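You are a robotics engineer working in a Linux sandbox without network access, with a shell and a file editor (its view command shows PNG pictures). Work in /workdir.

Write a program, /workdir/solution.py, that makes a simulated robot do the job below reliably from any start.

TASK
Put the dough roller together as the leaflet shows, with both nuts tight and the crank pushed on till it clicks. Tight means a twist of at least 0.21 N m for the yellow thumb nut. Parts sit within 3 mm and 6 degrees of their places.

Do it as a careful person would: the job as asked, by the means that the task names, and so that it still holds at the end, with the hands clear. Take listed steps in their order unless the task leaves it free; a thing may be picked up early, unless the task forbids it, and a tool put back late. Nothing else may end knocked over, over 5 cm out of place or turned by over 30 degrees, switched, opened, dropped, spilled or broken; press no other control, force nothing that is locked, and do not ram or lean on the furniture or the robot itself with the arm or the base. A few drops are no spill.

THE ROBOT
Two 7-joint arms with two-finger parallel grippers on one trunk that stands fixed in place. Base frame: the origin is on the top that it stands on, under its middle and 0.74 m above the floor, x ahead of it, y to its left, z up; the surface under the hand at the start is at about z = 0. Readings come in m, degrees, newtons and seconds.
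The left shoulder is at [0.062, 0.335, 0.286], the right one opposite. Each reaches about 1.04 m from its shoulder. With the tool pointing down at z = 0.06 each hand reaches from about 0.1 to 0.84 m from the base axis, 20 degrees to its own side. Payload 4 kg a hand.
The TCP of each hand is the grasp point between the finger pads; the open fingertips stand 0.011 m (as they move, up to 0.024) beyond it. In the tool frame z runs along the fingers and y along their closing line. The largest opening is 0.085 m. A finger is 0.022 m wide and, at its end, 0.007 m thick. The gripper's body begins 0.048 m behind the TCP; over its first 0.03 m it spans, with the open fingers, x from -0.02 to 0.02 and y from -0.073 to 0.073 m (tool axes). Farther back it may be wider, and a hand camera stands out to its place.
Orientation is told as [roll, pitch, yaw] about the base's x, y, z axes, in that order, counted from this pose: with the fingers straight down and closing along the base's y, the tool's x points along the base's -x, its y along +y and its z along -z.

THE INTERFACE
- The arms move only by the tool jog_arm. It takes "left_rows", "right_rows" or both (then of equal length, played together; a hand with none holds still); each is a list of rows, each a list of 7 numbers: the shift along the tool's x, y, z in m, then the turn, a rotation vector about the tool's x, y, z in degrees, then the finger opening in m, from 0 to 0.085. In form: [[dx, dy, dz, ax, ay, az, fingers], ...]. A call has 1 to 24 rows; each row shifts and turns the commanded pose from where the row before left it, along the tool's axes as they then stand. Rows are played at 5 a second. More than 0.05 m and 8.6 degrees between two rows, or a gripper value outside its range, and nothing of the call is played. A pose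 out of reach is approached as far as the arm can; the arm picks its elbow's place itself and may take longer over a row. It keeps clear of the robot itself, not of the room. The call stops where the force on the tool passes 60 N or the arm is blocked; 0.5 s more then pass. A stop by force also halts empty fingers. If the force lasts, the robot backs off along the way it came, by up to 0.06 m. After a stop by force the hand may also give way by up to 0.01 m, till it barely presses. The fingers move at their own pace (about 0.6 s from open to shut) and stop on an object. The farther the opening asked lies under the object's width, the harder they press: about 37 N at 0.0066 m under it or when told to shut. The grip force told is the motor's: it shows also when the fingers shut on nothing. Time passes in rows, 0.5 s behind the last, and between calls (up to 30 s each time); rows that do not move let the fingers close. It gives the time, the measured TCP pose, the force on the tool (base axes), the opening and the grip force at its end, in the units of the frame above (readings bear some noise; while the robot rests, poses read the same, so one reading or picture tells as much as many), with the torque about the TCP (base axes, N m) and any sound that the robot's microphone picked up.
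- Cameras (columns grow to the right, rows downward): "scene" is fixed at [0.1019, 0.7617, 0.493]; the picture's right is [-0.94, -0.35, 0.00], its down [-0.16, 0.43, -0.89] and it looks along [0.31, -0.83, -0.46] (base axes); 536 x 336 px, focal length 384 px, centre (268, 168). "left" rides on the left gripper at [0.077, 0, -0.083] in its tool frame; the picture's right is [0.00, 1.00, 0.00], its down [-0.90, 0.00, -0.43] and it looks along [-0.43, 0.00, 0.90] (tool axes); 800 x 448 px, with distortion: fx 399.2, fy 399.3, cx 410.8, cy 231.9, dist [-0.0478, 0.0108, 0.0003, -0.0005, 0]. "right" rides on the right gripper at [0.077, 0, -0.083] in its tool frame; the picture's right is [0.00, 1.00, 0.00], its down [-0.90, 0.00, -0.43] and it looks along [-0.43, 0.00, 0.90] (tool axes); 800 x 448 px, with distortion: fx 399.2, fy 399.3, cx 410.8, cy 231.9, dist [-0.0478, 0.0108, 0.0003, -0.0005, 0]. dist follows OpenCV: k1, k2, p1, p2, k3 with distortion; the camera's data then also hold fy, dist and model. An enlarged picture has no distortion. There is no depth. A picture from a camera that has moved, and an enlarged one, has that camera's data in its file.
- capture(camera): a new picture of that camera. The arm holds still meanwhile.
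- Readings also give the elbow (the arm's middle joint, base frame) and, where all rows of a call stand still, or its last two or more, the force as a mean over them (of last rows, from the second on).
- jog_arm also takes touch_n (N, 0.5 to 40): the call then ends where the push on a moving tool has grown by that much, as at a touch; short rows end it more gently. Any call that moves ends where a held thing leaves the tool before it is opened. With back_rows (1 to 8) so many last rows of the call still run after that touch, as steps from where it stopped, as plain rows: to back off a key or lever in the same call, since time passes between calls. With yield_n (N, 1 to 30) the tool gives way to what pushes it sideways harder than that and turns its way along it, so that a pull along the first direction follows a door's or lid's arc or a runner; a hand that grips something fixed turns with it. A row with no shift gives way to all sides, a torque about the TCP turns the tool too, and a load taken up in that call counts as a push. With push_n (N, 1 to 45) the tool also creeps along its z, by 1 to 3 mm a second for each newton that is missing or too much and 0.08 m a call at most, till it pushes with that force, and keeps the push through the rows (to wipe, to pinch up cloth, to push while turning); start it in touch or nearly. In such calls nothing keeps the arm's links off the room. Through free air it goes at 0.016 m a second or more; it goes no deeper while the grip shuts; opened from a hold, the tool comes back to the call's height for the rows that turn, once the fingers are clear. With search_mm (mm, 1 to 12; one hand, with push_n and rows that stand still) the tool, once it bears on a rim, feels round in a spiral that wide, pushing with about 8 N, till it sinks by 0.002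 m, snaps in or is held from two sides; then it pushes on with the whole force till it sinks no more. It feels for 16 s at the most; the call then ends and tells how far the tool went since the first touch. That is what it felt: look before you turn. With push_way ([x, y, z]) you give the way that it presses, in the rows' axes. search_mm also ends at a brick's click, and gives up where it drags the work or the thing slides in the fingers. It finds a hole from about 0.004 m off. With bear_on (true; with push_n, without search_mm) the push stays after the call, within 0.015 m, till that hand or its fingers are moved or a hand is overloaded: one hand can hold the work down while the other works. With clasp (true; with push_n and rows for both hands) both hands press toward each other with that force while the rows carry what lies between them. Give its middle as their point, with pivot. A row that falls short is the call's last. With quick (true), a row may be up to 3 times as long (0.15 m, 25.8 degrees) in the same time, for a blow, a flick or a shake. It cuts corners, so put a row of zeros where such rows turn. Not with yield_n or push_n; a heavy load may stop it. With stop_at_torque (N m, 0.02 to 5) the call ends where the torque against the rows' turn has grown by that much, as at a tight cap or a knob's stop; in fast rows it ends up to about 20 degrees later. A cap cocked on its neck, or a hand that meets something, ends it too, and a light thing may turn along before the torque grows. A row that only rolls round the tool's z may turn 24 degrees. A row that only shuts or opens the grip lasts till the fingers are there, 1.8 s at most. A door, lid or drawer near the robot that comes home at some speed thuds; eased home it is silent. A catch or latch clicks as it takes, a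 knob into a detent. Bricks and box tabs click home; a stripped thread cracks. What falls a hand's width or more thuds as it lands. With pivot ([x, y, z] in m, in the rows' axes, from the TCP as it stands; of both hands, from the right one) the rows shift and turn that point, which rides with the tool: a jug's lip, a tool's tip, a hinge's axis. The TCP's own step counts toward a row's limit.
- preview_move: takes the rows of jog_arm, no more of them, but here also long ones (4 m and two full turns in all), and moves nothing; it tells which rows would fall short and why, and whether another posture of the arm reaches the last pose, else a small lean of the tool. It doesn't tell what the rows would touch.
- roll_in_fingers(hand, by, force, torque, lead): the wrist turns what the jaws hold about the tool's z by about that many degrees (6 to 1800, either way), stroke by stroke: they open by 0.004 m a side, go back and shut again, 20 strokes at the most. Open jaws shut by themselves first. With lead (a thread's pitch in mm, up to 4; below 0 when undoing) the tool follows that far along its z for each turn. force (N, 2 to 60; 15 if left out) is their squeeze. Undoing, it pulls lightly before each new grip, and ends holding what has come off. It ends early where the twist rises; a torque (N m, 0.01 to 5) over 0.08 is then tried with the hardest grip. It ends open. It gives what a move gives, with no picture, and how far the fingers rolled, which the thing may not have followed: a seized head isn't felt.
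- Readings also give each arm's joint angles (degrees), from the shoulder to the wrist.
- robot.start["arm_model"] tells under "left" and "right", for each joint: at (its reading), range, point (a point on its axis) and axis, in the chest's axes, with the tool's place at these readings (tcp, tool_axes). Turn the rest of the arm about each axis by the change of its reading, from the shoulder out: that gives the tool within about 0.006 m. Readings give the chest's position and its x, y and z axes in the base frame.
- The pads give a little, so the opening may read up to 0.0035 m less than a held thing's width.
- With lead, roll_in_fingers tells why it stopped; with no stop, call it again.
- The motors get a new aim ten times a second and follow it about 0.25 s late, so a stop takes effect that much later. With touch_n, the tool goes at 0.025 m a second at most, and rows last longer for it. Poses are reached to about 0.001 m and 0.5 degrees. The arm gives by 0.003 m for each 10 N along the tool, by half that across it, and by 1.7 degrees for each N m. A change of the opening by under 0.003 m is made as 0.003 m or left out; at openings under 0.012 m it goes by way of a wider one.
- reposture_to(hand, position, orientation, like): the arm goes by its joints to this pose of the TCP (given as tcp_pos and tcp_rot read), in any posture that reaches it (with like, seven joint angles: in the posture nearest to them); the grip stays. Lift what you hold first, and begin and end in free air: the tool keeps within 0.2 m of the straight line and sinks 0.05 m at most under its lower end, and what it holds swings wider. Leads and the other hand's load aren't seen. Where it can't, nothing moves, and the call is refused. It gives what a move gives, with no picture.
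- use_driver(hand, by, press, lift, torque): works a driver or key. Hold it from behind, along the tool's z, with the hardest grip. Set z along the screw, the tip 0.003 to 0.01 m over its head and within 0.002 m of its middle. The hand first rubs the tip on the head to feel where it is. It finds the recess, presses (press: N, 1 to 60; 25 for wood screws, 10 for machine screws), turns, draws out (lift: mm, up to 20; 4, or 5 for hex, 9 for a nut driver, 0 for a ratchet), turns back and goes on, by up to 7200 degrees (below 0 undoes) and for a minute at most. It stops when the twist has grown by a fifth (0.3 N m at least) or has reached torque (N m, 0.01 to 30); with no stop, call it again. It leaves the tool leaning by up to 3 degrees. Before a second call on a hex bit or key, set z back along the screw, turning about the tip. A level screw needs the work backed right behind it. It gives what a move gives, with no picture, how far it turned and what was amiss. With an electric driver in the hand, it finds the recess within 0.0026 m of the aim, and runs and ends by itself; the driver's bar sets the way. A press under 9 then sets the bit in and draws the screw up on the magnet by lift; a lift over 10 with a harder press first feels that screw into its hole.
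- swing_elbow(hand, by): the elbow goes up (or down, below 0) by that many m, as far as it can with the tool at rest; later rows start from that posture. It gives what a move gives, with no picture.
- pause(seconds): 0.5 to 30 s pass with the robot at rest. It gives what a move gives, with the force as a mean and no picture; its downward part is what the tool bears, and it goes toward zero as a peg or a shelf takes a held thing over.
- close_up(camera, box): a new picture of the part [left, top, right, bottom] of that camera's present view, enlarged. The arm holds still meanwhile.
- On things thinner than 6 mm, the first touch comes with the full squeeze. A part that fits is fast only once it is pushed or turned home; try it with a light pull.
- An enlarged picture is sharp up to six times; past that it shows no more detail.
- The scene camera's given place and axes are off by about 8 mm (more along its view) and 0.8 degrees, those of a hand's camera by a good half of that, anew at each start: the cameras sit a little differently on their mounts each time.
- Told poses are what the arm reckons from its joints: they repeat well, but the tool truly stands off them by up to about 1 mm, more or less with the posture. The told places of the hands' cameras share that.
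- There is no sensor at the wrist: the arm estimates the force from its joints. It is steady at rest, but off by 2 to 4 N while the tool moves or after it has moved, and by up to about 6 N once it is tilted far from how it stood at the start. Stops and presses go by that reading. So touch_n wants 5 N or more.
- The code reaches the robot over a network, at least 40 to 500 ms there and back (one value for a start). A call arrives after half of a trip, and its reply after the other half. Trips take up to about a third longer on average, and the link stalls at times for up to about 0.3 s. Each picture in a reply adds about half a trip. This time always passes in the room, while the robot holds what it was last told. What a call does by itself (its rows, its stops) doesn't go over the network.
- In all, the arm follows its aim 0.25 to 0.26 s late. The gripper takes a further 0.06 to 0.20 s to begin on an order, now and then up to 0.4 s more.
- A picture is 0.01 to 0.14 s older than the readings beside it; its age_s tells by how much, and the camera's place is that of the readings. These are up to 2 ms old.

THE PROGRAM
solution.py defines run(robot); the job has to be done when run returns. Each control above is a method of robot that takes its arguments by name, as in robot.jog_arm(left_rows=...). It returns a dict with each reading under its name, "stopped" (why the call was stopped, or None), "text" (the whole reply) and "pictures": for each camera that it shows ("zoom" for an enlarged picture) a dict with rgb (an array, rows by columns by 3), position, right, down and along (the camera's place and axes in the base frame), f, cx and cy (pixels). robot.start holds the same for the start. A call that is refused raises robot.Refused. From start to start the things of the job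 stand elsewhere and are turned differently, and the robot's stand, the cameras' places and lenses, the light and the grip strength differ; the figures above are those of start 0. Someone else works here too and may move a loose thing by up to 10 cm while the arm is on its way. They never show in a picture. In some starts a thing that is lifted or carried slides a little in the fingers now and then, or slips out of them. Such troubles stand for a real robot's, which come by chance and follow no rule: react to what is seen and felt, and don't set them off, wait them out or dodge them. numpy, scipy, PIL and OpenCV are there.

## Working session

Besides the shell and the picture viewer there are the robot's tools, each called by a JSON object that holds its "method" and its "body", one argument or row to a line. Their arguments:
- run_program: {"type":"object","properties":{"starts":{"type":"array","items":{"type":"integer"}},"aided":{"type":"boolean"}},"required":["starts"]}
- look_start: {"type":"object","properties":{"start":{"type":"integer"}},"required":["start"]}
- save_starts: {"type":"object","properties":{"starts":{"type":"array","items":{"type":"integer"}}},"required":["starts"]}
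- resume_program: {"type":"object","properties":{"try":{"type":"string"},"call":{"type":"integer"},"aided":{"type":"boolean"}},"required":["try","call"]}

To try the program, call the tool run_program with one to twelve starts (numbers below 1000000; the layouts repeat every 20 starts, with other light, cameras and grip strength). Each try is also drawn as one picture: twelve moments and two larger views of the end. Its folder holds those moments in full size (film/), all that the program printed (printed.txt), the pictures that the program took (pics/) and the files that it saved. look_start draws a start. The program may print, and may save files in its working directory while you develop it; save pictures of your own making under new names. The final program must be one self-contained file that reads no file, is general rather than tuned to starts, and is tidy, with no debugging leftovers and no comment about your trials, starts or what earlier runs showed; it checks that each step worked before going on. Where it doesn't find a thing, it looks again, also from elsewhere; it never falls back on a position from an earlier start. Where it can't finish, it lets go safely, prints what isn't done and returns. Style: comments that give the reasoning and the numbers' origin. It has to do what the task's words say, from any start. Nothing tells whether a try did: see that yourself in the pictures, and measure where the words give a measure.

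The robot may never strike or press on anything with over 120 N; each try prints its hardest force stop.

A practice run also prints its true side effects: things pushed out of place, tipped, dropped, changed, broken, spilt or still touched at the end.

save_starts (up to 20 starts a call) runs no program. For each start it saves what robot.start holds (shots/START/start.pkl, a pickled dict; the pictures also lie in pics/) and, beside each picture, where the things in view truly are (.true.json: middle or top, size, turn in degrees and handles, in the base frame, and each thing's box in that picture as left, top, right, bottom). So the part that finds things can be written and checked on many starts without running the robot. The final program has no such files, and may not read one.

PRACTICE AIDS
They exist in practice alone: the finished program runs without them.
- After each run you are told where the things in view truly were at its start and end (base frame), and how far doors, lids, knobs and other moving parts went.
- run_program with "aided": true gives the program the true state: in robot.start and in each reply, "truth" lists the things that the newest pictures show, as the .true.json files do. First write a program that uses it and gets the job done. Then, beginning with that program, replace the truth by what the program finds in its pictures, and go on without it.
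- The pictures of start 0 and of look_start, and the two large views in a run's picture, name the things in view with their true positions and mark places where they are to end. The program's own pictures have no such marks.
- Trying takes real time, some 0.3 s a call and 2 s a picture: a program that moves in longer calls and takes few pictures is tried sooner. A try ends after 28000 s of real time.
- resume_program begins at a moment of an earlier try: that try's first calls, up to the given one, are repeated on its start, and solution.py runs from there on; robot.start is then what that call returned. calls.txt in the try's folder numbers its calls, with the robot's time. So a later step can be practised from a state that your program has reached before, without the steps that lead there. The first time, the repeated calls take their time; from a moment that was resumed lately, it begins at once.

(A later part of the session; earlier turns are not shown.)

View /workdir/tmp/a.png

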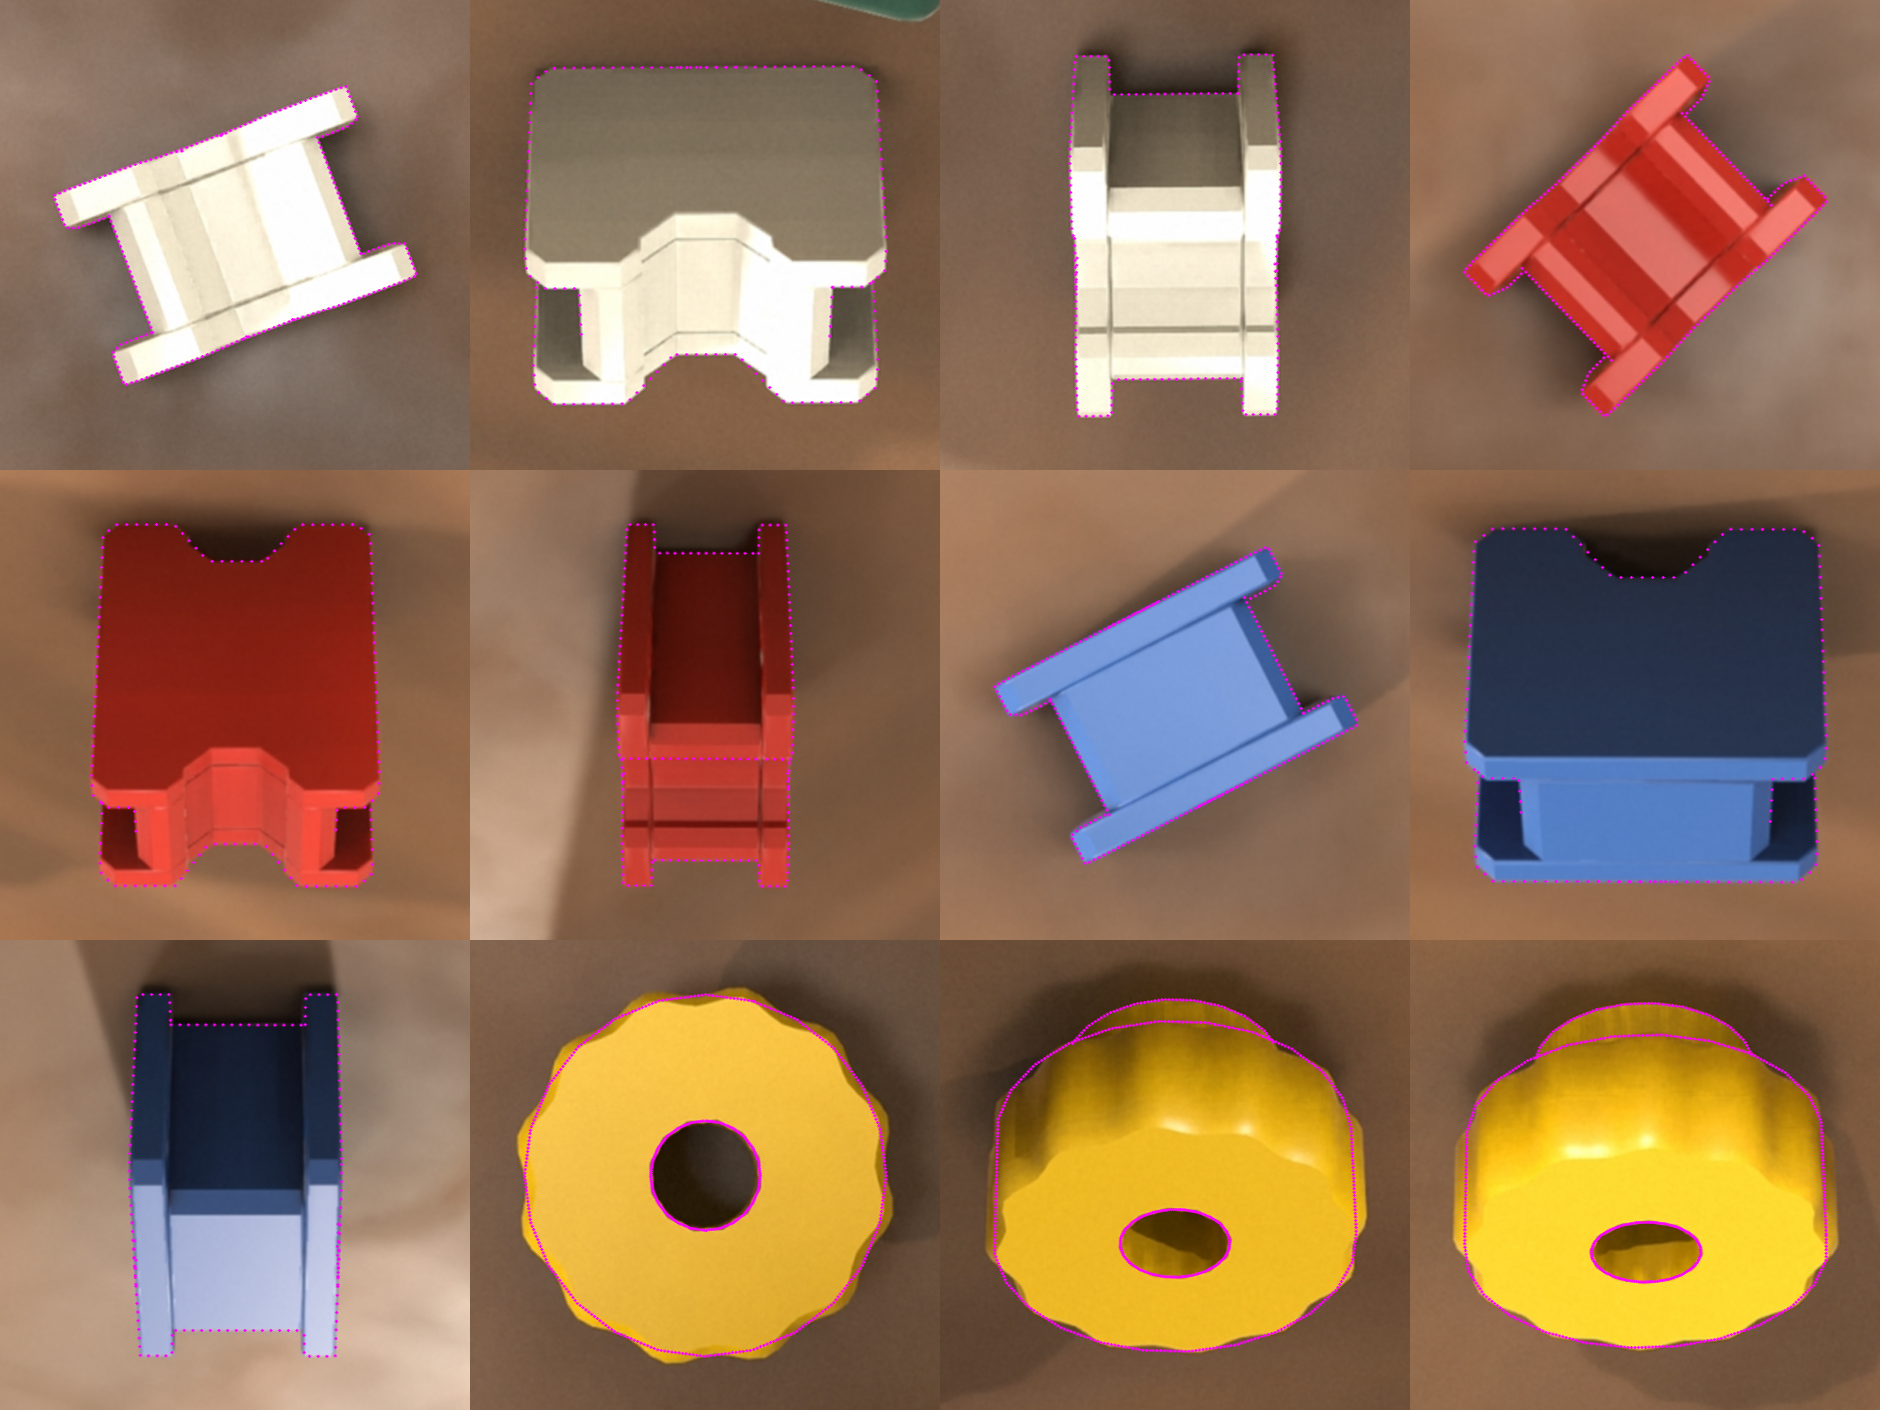

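View /workdir/tmp/b.png

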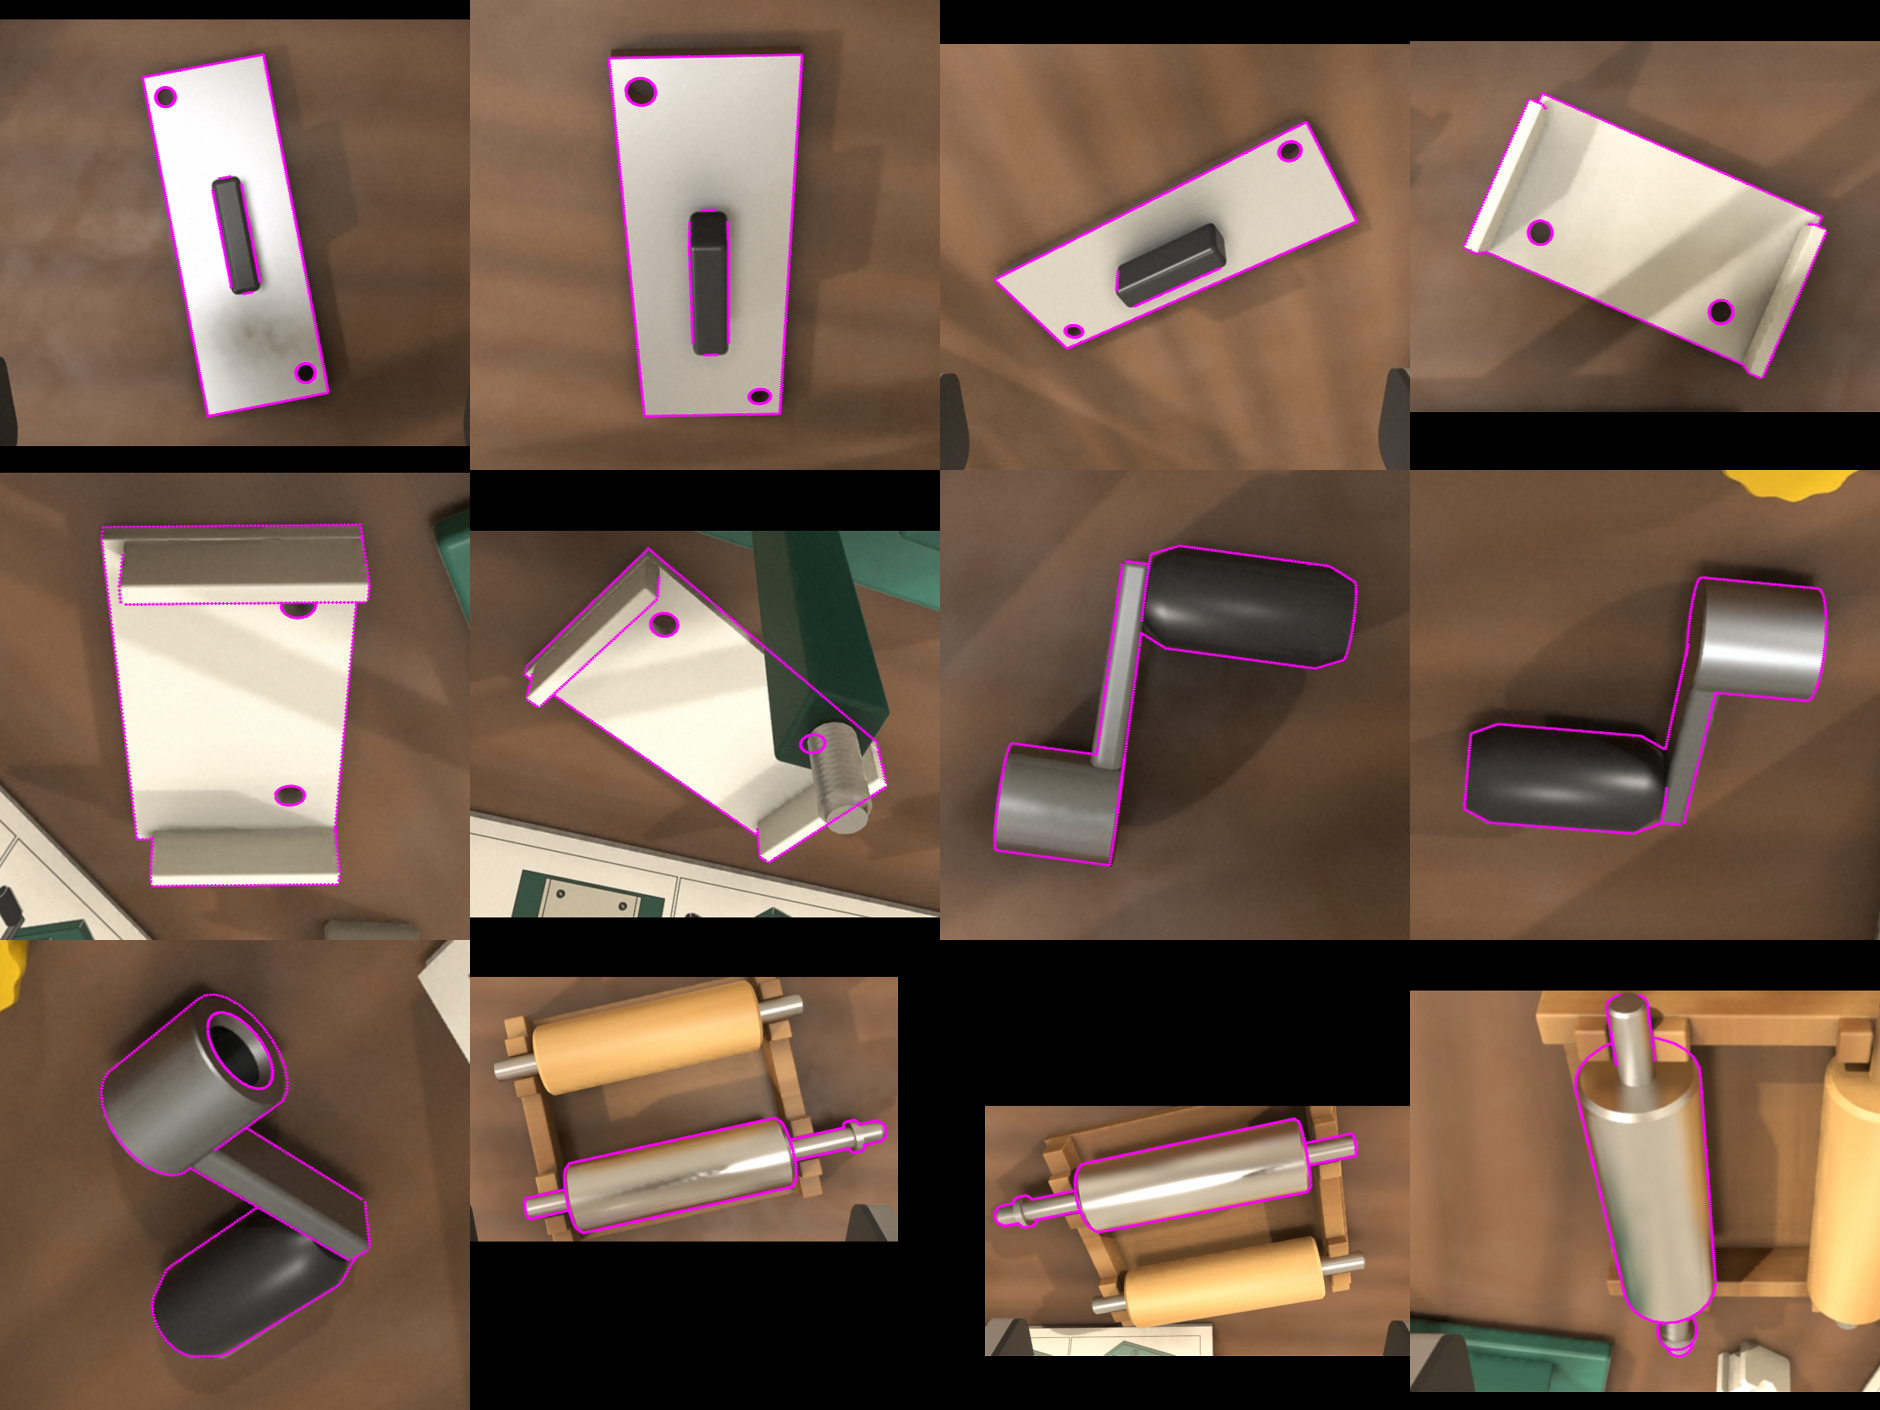

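```bash
cd /workdir && ls -la . src tmp runs
```

```text
.:
total 44
drwxr-xr-x  8 agent agent 4096 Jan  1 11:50 .
drwxr-xr-x 22 root  root  4096 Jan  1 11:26 ..
drwxr-xr-x  2 agent agent 4096 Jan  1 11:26 pics
drwxr-xr-x  9 agent agent 4096 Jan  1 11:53 runs
drwxr-xr-x 22 agent agent 4096 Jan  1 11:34 shots
-rw-r--r--  1 agent agent 6333 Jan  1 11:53 solution.py
drwxr-xr-x  2 agent agent 4096 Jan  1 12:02 src
drwxr-xr-x  3 agent agent 4096 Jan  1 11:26 start0
drwxr-xr-x  2 agent agent 4096 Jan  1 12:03 tmp

runs:
total 36
drwxr-xr-x 9 agent agent 4096 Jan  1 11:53 .
drwxr-xr-x 8 agent agent 4096 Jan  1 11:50 ..
drwxr-xr-x 4 agent agent 4096 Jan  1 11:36 002_start0
drwxr-xr-x 4 agent agent 4096 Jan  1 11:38 003_start0
drwxr-xr-x 4 agent agent 4096 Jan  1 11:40 004_start0
drwxr-xr-x 4 agent agent 4096 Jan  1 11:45 005_start0
drwxr-xr-x 4 agent agent 4096 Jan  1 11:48 006_start20
drwxr-xr-x 4 agent agent 4096 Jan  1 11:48 006_start21
drwxr-xr-x 4 agent agent 4096 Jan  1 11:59 007_start0

src:
total 32
drwxr-xr-x 2 agent agent  4096 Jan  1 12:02 .
drwxr-xr-x 8 agent agent  4096 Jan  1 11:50 ..
-rw-r--r-- 1 agent agent  5241 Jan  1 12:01 a_geom.py
-rw-r--r-- 1 agent agent 13458 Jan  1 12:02 c_view.py

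tmp:
total 5052
drwxr-xr-x 2 agent agent    4096 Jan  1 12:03 .
drwxr-xr-x 8 agent agent    4096 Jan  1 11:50 ..
-rw-r--r-- 1 agent agent     278 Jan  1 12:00 D_left.pkl
-rw-r--r-- 1 agent agent     278 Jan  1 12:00 D_right.pkl
-rw-r--r-- 1 agent agent     510 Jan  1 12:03 O.pkl
-rw-r--r-- 1 agent agent 2322508 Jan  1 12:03 a.png
-rw-r--r-- 1 agent agent 2403787 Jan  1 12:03 b.png
-rw-r--r-- 1 agent agent    4578 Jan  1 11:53 base.py
-rw-r--r-- 1 agent agent    3107 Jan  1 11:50 dev.py
-rw-r--r-- 1 agent agent     791 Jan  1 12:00 fd.pkl
-rw-r--r-- 1 agent agent     781 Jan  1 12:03 fd2.pkl
-rw-r--r-- 1 agent agent    1122 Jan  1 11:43 kin.py
-rw-r--r-- 1 agent agent  372626 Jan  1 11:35 lay.png
-rw-r--r-- 1 agent agent    1705 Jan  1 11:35 lay.py
-rw-r--r-- 1 agent agent     605 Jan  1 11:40 m.py
-rw-r--r-- 1 agent agent    1593 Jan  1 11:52 t1.py
-rw-r--r-- 1 agent agent     910 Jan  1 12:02 t2.py
-rw-r--r-- 1 agent agent     548 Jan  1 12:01 t3.py
-rw-r--r-- 1 agent agent    3488 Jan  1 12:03 t4.py
```

```bash
cd /workdir && cat src/a_geom.py src/c_view.py
```

```text
import collections
import itertools

import cv2
import numpy as np
from scipy.optimize import least_squares
from scipy.spatial import ConvexHull
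from scipy.spatial.transform import Rotation

MM = 0.001


# ---------------------------------------------------------------- poses
# A pose is a 4 x 4 matrix from a thing's own axes to the base frame, in metres.

def shift(x=0.0, y=0.0, z=0.0):
    pose = np.eye(4)
    pose[:3, 3] = x, y, z
    return pose


def turn(x=0.0, y=0.0, z=0.0):
    """Turn by a rotation vector given in degrees."""
    pose = np.eye(4)
    pose[:3, :3] = cv2.Rodrigues(np.radians([x, y, z]).astype(float))[0]
    return pose


def inv(pose):
    back = np.eye(4)
    back[:3, :3] = pose[:3, :3].T
    back[:3, 3] = -pose[:3, :3].T @ pose[:3, 3]
    return back


def apply(pose, points):
    return np.asarray(points) @ pose[:3, :3].T + pose[:3, 3]


def rotvec(pose):
    """Rotation vector of a pose, in degrees."""
    return Rotation.from_matrix(pose[:3, :3]).as_rotvec(degrees=True)


def nudged(pose, step):
    """The pose shifted by step[:3] (m) and turned about its own origin by step[3:] (rad), in its parent's axes."""
    out = pose.copy()
    out[:3, :3] = cv2.Rodrigues(np.asarray(step[3:], float))[0] @ pose[:3, :3]
    out[:3, 3] += step[:3]
    return out


def heading(pose):
    """Direction of the pose's x axis on the table, in degrees."""
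    return np.degrees(np.arctan2(pose[1, 0], pose[0, 0]))


def angle_between(a, b):
    return np.degrees(np.arctan2(np.linalg.norm(np.cross(a, b)), np.dot(a, b)))


def wrap(degrees, period=360.0):
    return (degrees + period / 2) % period - period / 2


# ---------------------------------------------------------------- shapes

class Solid:
    """A convex piece: the hull of some corners, grown by a rounding radius."""

    def __init__(self, corners_mm, rounding_mm=0.0, shade=''):
        self.corners = np.asarray(corners_mm, float) * MM
        self.rounding = rounding_mm * MM
        self.shade = shade
        normals = np.unique(np.round(ConvexHull(self.corners).equations[:, :3], 6) + 0.0, axis=0)
        if rounding_mm:
            bevels = np.array([a + b for a, b in itertools.combinations(normals, 2) if abs(a @ b) < 0.5])
            normals = np.vstack([normals, bevels / np.linalg.norm(bevels, axis=1)[:, None]])
        self.planes = np.column_stack([normals, -(self.corners @ normals.T).max(0) - self.rounding])


def box(xs, ys, zs, rounding=0.0, shade=''):
    spans = [(min(span) + rounding, max(span) - rounding) for span in (xs, ys, zs)]
    return Solid(list(itertools.product(*spans)), rounding, shade)


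def slab(outline_xz, ys, rounding=0.0, shade=''):
    """A convex outline in the x-z plane, drawn out along y."""
    return Solid([(x, y, z) for x, z in outline_xz for y in ys], rounding, shade)


def circle(axis, centre, radius, sides=24):
    angles = np.arange(sides) * 2 * np.pi / sides
    points = np.tile(np.asarray(centre, float), (sides, 1))
    points[:, (axis + 1) % 3] += radius * np.cos(angles)
    points[:, (axis + 2) % 3] += radius * np.sin(angles)
    return points


def lathe(axis, centre, profile, shade=''):
    """A convex round piece; profile lists (place along the axis, radius)."""
    # The 24 flats lie on average 0.6 % inside their corners.
    rings = [circle(axis, np.add(centre, np.eye(3)[axis] * at), radius * 1.006) for at, radius in profile]
    return Solid(np.vstack(rings), 0.0, shade)


class Shape:
    """A rigid thing: convex pieces, and the rims of holes as (axis, side it opens to, centre, radius)."""

    def __init__(self, solids, holes=()):
        self.solids = solids
        self.holes = [(np.eye(3)[axis] * side, np.array(centre) * MM, circle(axis, centre, radius) * MM)
                      for axis, side, centre, radius in holes]
        self.planes = np.vstack([solid.planes for solid in solids])
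        self.first_plane = np.cumsum([0] + [len(solid.planes) for solid in solids[:-1]])
        self.shades = np.array([solid.shade for solid in solids])
        self.corners = np.vstack([solid.corners for solid in solids])
        pad = max(solid.rounding for solid in solids)
        self.middle = (self.corners.min(0) + self.corners.max(0)) / 2
        self.radius = np.linalg.norm(self.corners - self.middle, axis=1).max() + pad

    def ray_depths(self, pose, rays):
        """For rays from the origin of the frame that pose leads to: how far along each meets each piece."""
        back = inv(pose)
        slope = (rays @ back[:3, :3].T) @ self.planes[:, :3].T
        height = self.planes[:, :3] @ back[:3, 3] + self.planes[:, 3]
        at = -height / np.where(np.abs(slope) < 1e-12, 1e-12, slope)
        enter = np.maximum.reduceat(np.where(slope < 0, at, -np.inf), self.first_plane, axis=1)
        leave = np.minimum.reduceat(np.where(slope >= 0, at, np.inf), self.first_plane, axis=1)
        return np.where((enter < leave) & (leave > 0), enter, np.inf)

    def distances(self, pose, points):
        """A lower bound of each point's distance from the shape; below zero inside."""
        heights = apply(inv(pose), points) @ self.planes[:, :3].T + self.planes[:, 3]
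        return np.maximum.reduceat(heights, self.first_plane, axis=1).min(1)


# ---------------------------------------------------------------- fitting outlines to pictures

# How a camera differs from what is told of it: the mount's error as a pose, and a factor on the focal length.
Optics = collections.namedtuple('Optics', 'mount focal')
NOMINAL_OPTICS = Optics(np.eye(4), 1.0)


class View:
    """One picture, freed of distortion, with the camera's pose and what may hide things in it."""

    def __init__(self, picture, optics=NOMINAL_OPTICS):
        self.f, self.centre = picture['f'], np.array([picture['cx'], picture['cy']])
        rgb = np.ascontiguousarray(picture['rgb'])
        if picture.get('dist') is not None:
            lens = np.array([[self.f, 0, self.centre[0]], [0, picture['fy'], self.centre[1]], [0, 0, 1]])
            ideal = lens.copy()
            ideal[1, 1] = self.f
            maps = cv2.initUndistortRectifyMap(lens, np.asarray(picture['dist'], float), None, ideal,
                                               rgb.shape[1::-1], cv2.CV_32FC1)
            rgb = cv2.remap(rgb, *maps, cv2.INTER_CUBIC, borderMode=cv2.BORDER_REPLICATE)
        # The told centre counts from the picture's corner, array indices from the first pixel's middle.
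        self.centre = self.centre - 0.5
        self.rgb = cv2.GaussianBlur(rgb.astype(np.float32), (0, 0), 0.7)
        self.size = np.array(rgb.shape[1::-1])
        self.told = np.eye(4)
        axes = np.array([picture['right'], picture['down'], picture['along']]).T
        self.told[:3, :3] = Rotation.from_matrix(axes).as_matrix()
        self.told[:3, 3] = picture['position']
        self.told_f = self.f
        self.correct(optics)
        self.screens = []

    def correct(self, optics):
        self.pose, self.f = self.told @ optics.mount, self.told_f * optics.focal

    def pixels(self, in_camera):
        return in_camera[..., :2] / np.maximum(in_camera[..., 2:], 1e-3) * self.f + self.centre

    def project(self, points):
        return self.pixels(apply(inv(self.pose), points))

    def rays(self, pixels):
        pixels = np.asarray(pixels, float)
        return np.concatenate([(pixels - self.centre) / self.f, np.ones(pixels.shape[:-1] + (1,))], axis=-1)

    def on_level(self, pixels, z):
        """Where the pixels' rays meet the level z."""
        rays = self.rays(pixels) @ self.pose[:3, :3].T
        return self.pose[:3, 3] + rays * (z - self.pose[2, 3]) / np.minimum(rays[..., 2:], -1e-3)

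    def inside(self, pixels, margin=0):
        return np.all((pixels >= margin) & (pixels <= self.size - 1 - margin), axis=-1)

    def sample(self, image, pixels):
        pixels = pixels.astype(np.float32)
        return cv2.remap(image, pixels[..., 0], pixels[..., 1], cv2.INTER_LINEAR, borderMode=cv2.BORDER_REPLICATE)

    def paint(self, bodies, shade=None):
        """Mask of the pixels that the (shape, pose) pairs cover."""
        mask = np.zeros(self.size[::-1], np.uint8)
        for shape, pose in bodies:
            for solid in shape.solids:
                corners = apply(inv(self.pose) @ pose, solid.corners)
                corners = corners[corners[:, 2] > 0.01]
                if len(corners) > 2 and shade in (None, solid.shade):
                    hull = cv2.convexHull(np.clip(self.pixels(corners) * 4, -1e5, 1e5).round().astype(np.int32))
                    cv2.fillConvexPoly(mask, hull, 1, shift=2)
        return mask


def outline(view, shape, pose, count=300):
    """Points of the shape's visible contours (in its own axes) and their outward normals in the picture."""
    to_camera = inv(view.pose) @ pose
    loops = []
    for solid in shape.solids:
        corners = apply(to_camera, solid.corners)
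        if corners[:, 2].min() > 0.005:
            order = cv2.convexHull(view.pixels(corners).astype(np.float32), returnPoints=False)[:, 0]
            loops.append((corners[order], solid.rounding, solid.shade))
    for facing, centre, rim in shape.holes:
        sight = apply(to_camera, centre)
        if to_camera[:3, :3] @ facing @ sight < -0.3 * np.linalg.norm(sight):
            loops.append((apply(to_camera, rim), 0.0, 'hole'))
    if not loops:
        return np.zeros((0, 3)), np.zeros((0, 2))
    lengths = [np.linalg.norm(np.roll(view.pixels(loop), -1, 0) - view.pixels(loop), axis=1) for loop, _, _ in loops]
    spacing = np.clip(sum(length.sum() for length in lengths) / count, 1.5, 10.0)
    points, normals, shades = [], [], []
    for (loop, rounding, shade), length in zip(loops, lengths):
        sense = -1 if shade == 'hole' else 1
        ends = np.cumsum(length)
        at = np.arange(spacing / 2, ends[-1], spacing / 2 if sense < 0 else spacing)
        side = np.searchsorted(ends, at)
        start, end = loop[side], np.roll(loop, -1, 0)[side]
        part = (1 - (ends[side] - at) / length[side])[:, None]
        part = part * start[:, 2:] / (part * start[:, 2:] + (1 - part) * end[:, 2:])
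        away = np.cross(start, end)
        away *= (-sense * np.sign(away @ loop.mean(0)) / np.linalg.norm(away, axis=1))[:, None]
        points.append(start + part * (end - start) + away * rounding)
        normals.append(away[:, :2] / np.linalg.norm(away[:, :2], axis=1)[:, None])
        shades += [shade] * len(at)
    points, normals, shades = np.vstack(points), np.vstack(normals), np.array(shades)
    keep = view.inside(view.pixels(points), 4)
    points, normals, shades = points[keep], normals[keep], shades[keep]
    if len(points):
        # A contour counts where the eye, passing just outside it, meets another colour, or the same one at least
        # 6 mm farther on: that leaves out hidden stretches and the seams between pieces.
        pixels, depth = view.pixels(points), points[:, 2]
        met = shape.ray_depths(to_camera, view.rays(pixels + normals * (0.25 * MM * view.f / depth)[:, None]))
        keep = met.min(1) - depth > np.where(shape.shades[met.argmin(1)] == shades, 6 * MM, -0.8 * MM)
        for other, place in view.screens:
            other_pose = inv(view.pose) @ place
            centre = apply(other_pose, other.middle)
            sights = points / np.linalg.norm(points, axis=1)[:, None]
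            near = np.flatnonzero(keep & (np.linalg.norm(np.cross(sights, centre), axis=1) < other.radius + 0.005))
            for offset in (-2, 2) if len(near) else ():
                rays = view.rays(pixels[near] + offset * normals[near])
                keep[near] &= other.ray_depths(other_pose, rays).min(1) > depth[near] + 1 * MM
        points, normals = points[keep], normals[keep]
    return apply(inv(to_camera), points), normals


def edge_peaks(view, pixels, normals, reach):
    """The three clearest colour steps across each contour point: (offsets in pixels, clearness 0..1)."""
    offsets = np.arange(-np.ceil(reach) - 2, np.ceil(reach) + 2.1, 0.5)
    line = pixels[:, None] + offsets[None, :, None] * normals[:, None]
    along = normals[:, None, ::-1] * [1, -1]
    colours = sum(view.sample(view.rgb, line + k * along) for k in (-1.2, 0, 1.2)) / 3

    def size_of_step(values):
        # Hue counts three times as much as brightness: shadows and rounded rims change only the latter.
        step = values[:, 4:] - values[:, :-4]
        grey = step.mean(2)
        return np.sqrt(grey ** 2 + 9 * ((step - grey[..., None]) ** 2).mean(2))

    # In logarithms a dark part's edge is as clear as a light one's, but they would pull its place to the dark side.
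    strength, plain = size_of_step(np.log(colours + 40)), size_of_step(colours)
    left, mid, right = plain[:, :-2], plain[:, 1:-1], plain[:, 2:]
    peak = (mid > left) & (mid >= right)
    place = offsets[3:-3] + 0.25 * (right - left) / np.maximum(2 * mid - left - right, 1e-6)
    strength = np.where(peak, strength[:, 1:-1], 0)
    best = np.argsort(-strength, axis=1)[:, :3]
    strength = np.take_along_axis(strength, best, 1)
    return np.take_along_axis(place, best, 1), strength ** 2 / (strength ** 2 + 0.1 ** 2)


class Match:
    """A shape's contour points in one view, with the picture's edges near them."""

    def __init__(self, view, shape, pose, reach, count=300):
        self.view = view
        self.points, self.normals = outline(view, shape, pose, count)
        self.places = self.clearness = np.zeros((0, 3))
        if len(self.points):
            pixels = view.project(apply(pose, self.points))
            offsets, self.clearness = edge_peaks(view, pixels, self.normals, reach)
            self.places = np.where(self.clearness > 0, offsets, 1e3) + (pixels * self.normals).sum(1)[:, None]

    def misfit(self, pose, scale):
        """Each point's distance (px) to its likeliest edge, and how much that edge is believed."""
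        gaps = self.places - (self.view.project(apply(pose, self.points)) * self.normals).sum(1)[:, None]
        belief = self.clearness / (1 + (gaps / scale) ** 2) ** 2
        best = belief.argmax(1)[:, None]
        return np.take_along_axis(gaps, best, 1)[:, 0], np.take_along_axis(belief, best, 1)[:, 0]

    def gradient(self, pose):
        """Change of each point's place along its normal (px) with a nudge of the pose."""
        points = apply(pose, self.points)
        local = apply(inv(self.view.pose), points)
        pull = np.column_stack([self.normals, -(self.normals * local[:, :2]).sum(1) / local[:, 2]])
        pull = (pull * (self.view.f / local[:, 2:])) @ self.view.pose[:3, :3].T
        return np.hstack([pull, np.cross(points - pose[:3, 3], pull)])


def fit(views, shape, pose, slack, reach_mm, count=300):
    """Slide the shape till its contours lie on the pictures' edges.

    slack holds how far the pose is expected to be off, as a 6 x n matrix whose columns are nudges of one standard
    deviation; reach_mm is how far edges are first looked for. Returns the pose and the share of the contour (0..1)
    that lies on a clear edge."""
    start, weights = pose, np.zeros(slack.shape[1])
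    per_mm = [view.f * MM / max(apply(inv(view.pose) @ pose, shape.middle)[2], 0.03) for view in views]
    reaches = [reach_mm]
    while reaches[-1] * max(per_mm) > 3:
        reaches.append(reaches[-1] / 2)
    for reach in reaches + reaches[-1:]:
        spans = [max(reach * k, 2.5) for k in per_mm]
        matches = [Match(view, shape, pose, span, count) for view, span in zip(views, spans)]
        if sum(len(match.points) for match in matches) < 12:
            return pose, 0.0
        for narrowing in (0.7, 0.5, 0.35, 0.35):
            normal, pull = np.eye(len(weights)), -weights
            for match, span in zip(matches, spans):
                gaps, belief = match.misfit(pose, span * narrowing)
                rows = match.gradient(pose) @ slack
                # Neighbouring points err together, so each counts as if it were as uncertain as the search is wide.
                weighted = rows * (belief / (0.6 * span) ** 2)[:, None]
                normal, pull = normal + weighted.T @ rows, pull + weighted.T @ gaps
            weights = weights + np.linalg.solve(normal, pull)
            pose = nudged(start, slack @ weights)
    belief = np.concatenate([match.misfit(pose, max(1.5, 0.5 * k))[1] for match, k in zip(matches, per_mm)])
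    return pose, float(belief.mean())


def spread(xy_mm=0.0, z_mm=0.0, tilt=0.0, yaw=0.0):
    """Slack for fit: level shift, height, tilt and turn about the vertical (degrees)."""
    return np.diag([xy_mm * MM, xy_mm * MM, z_mm * MM, *np.radians([tilt, tilt, yaw])])


def calibrate(views, shape, poses):
    """A hand camera's true optics, from views in which a standing shape has been fitted one by one.

    Only with the true mount and focal length does the shape stand at one place in all of them. Returns the optics,
    that place, and how far (mm) each view still disagrees."""
    start = shift(*poses[0][:2, 3]) @ turn(z=heading(poses[0]))
    # Standard deviations: the mount is told to be off by some 5 mm and 0.5 degrees and each pose of the arm by up to
    # 1 mm; the shape stands level at z = 0.
    expected = np.r_[[5 * MM] * 3, np.radians([0.5] * 3), 0.005, 0.05, 0.05, 0.7 * MM, np.radians([0.1, 0.1, 10]),
                     np.tile(np.r_[[0.4 * MM] * 3, np.radians([0.08] * 3)], len(views))]

    def arrange(x):
        x = x * expected
        optics = Optics(nudged(np.eye(4), x[:6]), 1 + x[6])
        for view in views:
            view.correct(optics)
        place = nudged(start, x[7:13])
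        return optics, place, [nudged(view.pose, slip) @ inv(view.pose) @ place
                               for view, slip in zip(views, x[13:].reshape(-1, 6))]

    def across(match, pose):
        return (match.view.project(apply(pose, match.points)) * match.normals).sum(1)

    x = np.zeros(len(expected))
    for _ in range(2):
        matches = [Match(view, shape, pose, 3) for view, pose in zip(views, poses)]
        misfits = [match.misfit(pose, 1.5) for match, pose in zip(matches, poses)]
        targets = [across(match, pose) + gaps for match, pose, (gaps, _) in zip(matches, poses, misfits)]

        def errors(x):
            each = zip(matches, arrange(x)[2], targets, misfits)
            return np.concatenate([x] + [(across(match, pose) - target) * np.sqrt(belief) / 1.5
                                         for match, pose, target, (_, belief) in each])

        x = least_squares(errors, x, max_nfev=12).x
        optics, place, poses = arrange(x)
    return optics, place, np.array([np.linalg.norm(pose[:3, 3] - place[:3, 3]) / MM for pose in poses])
```

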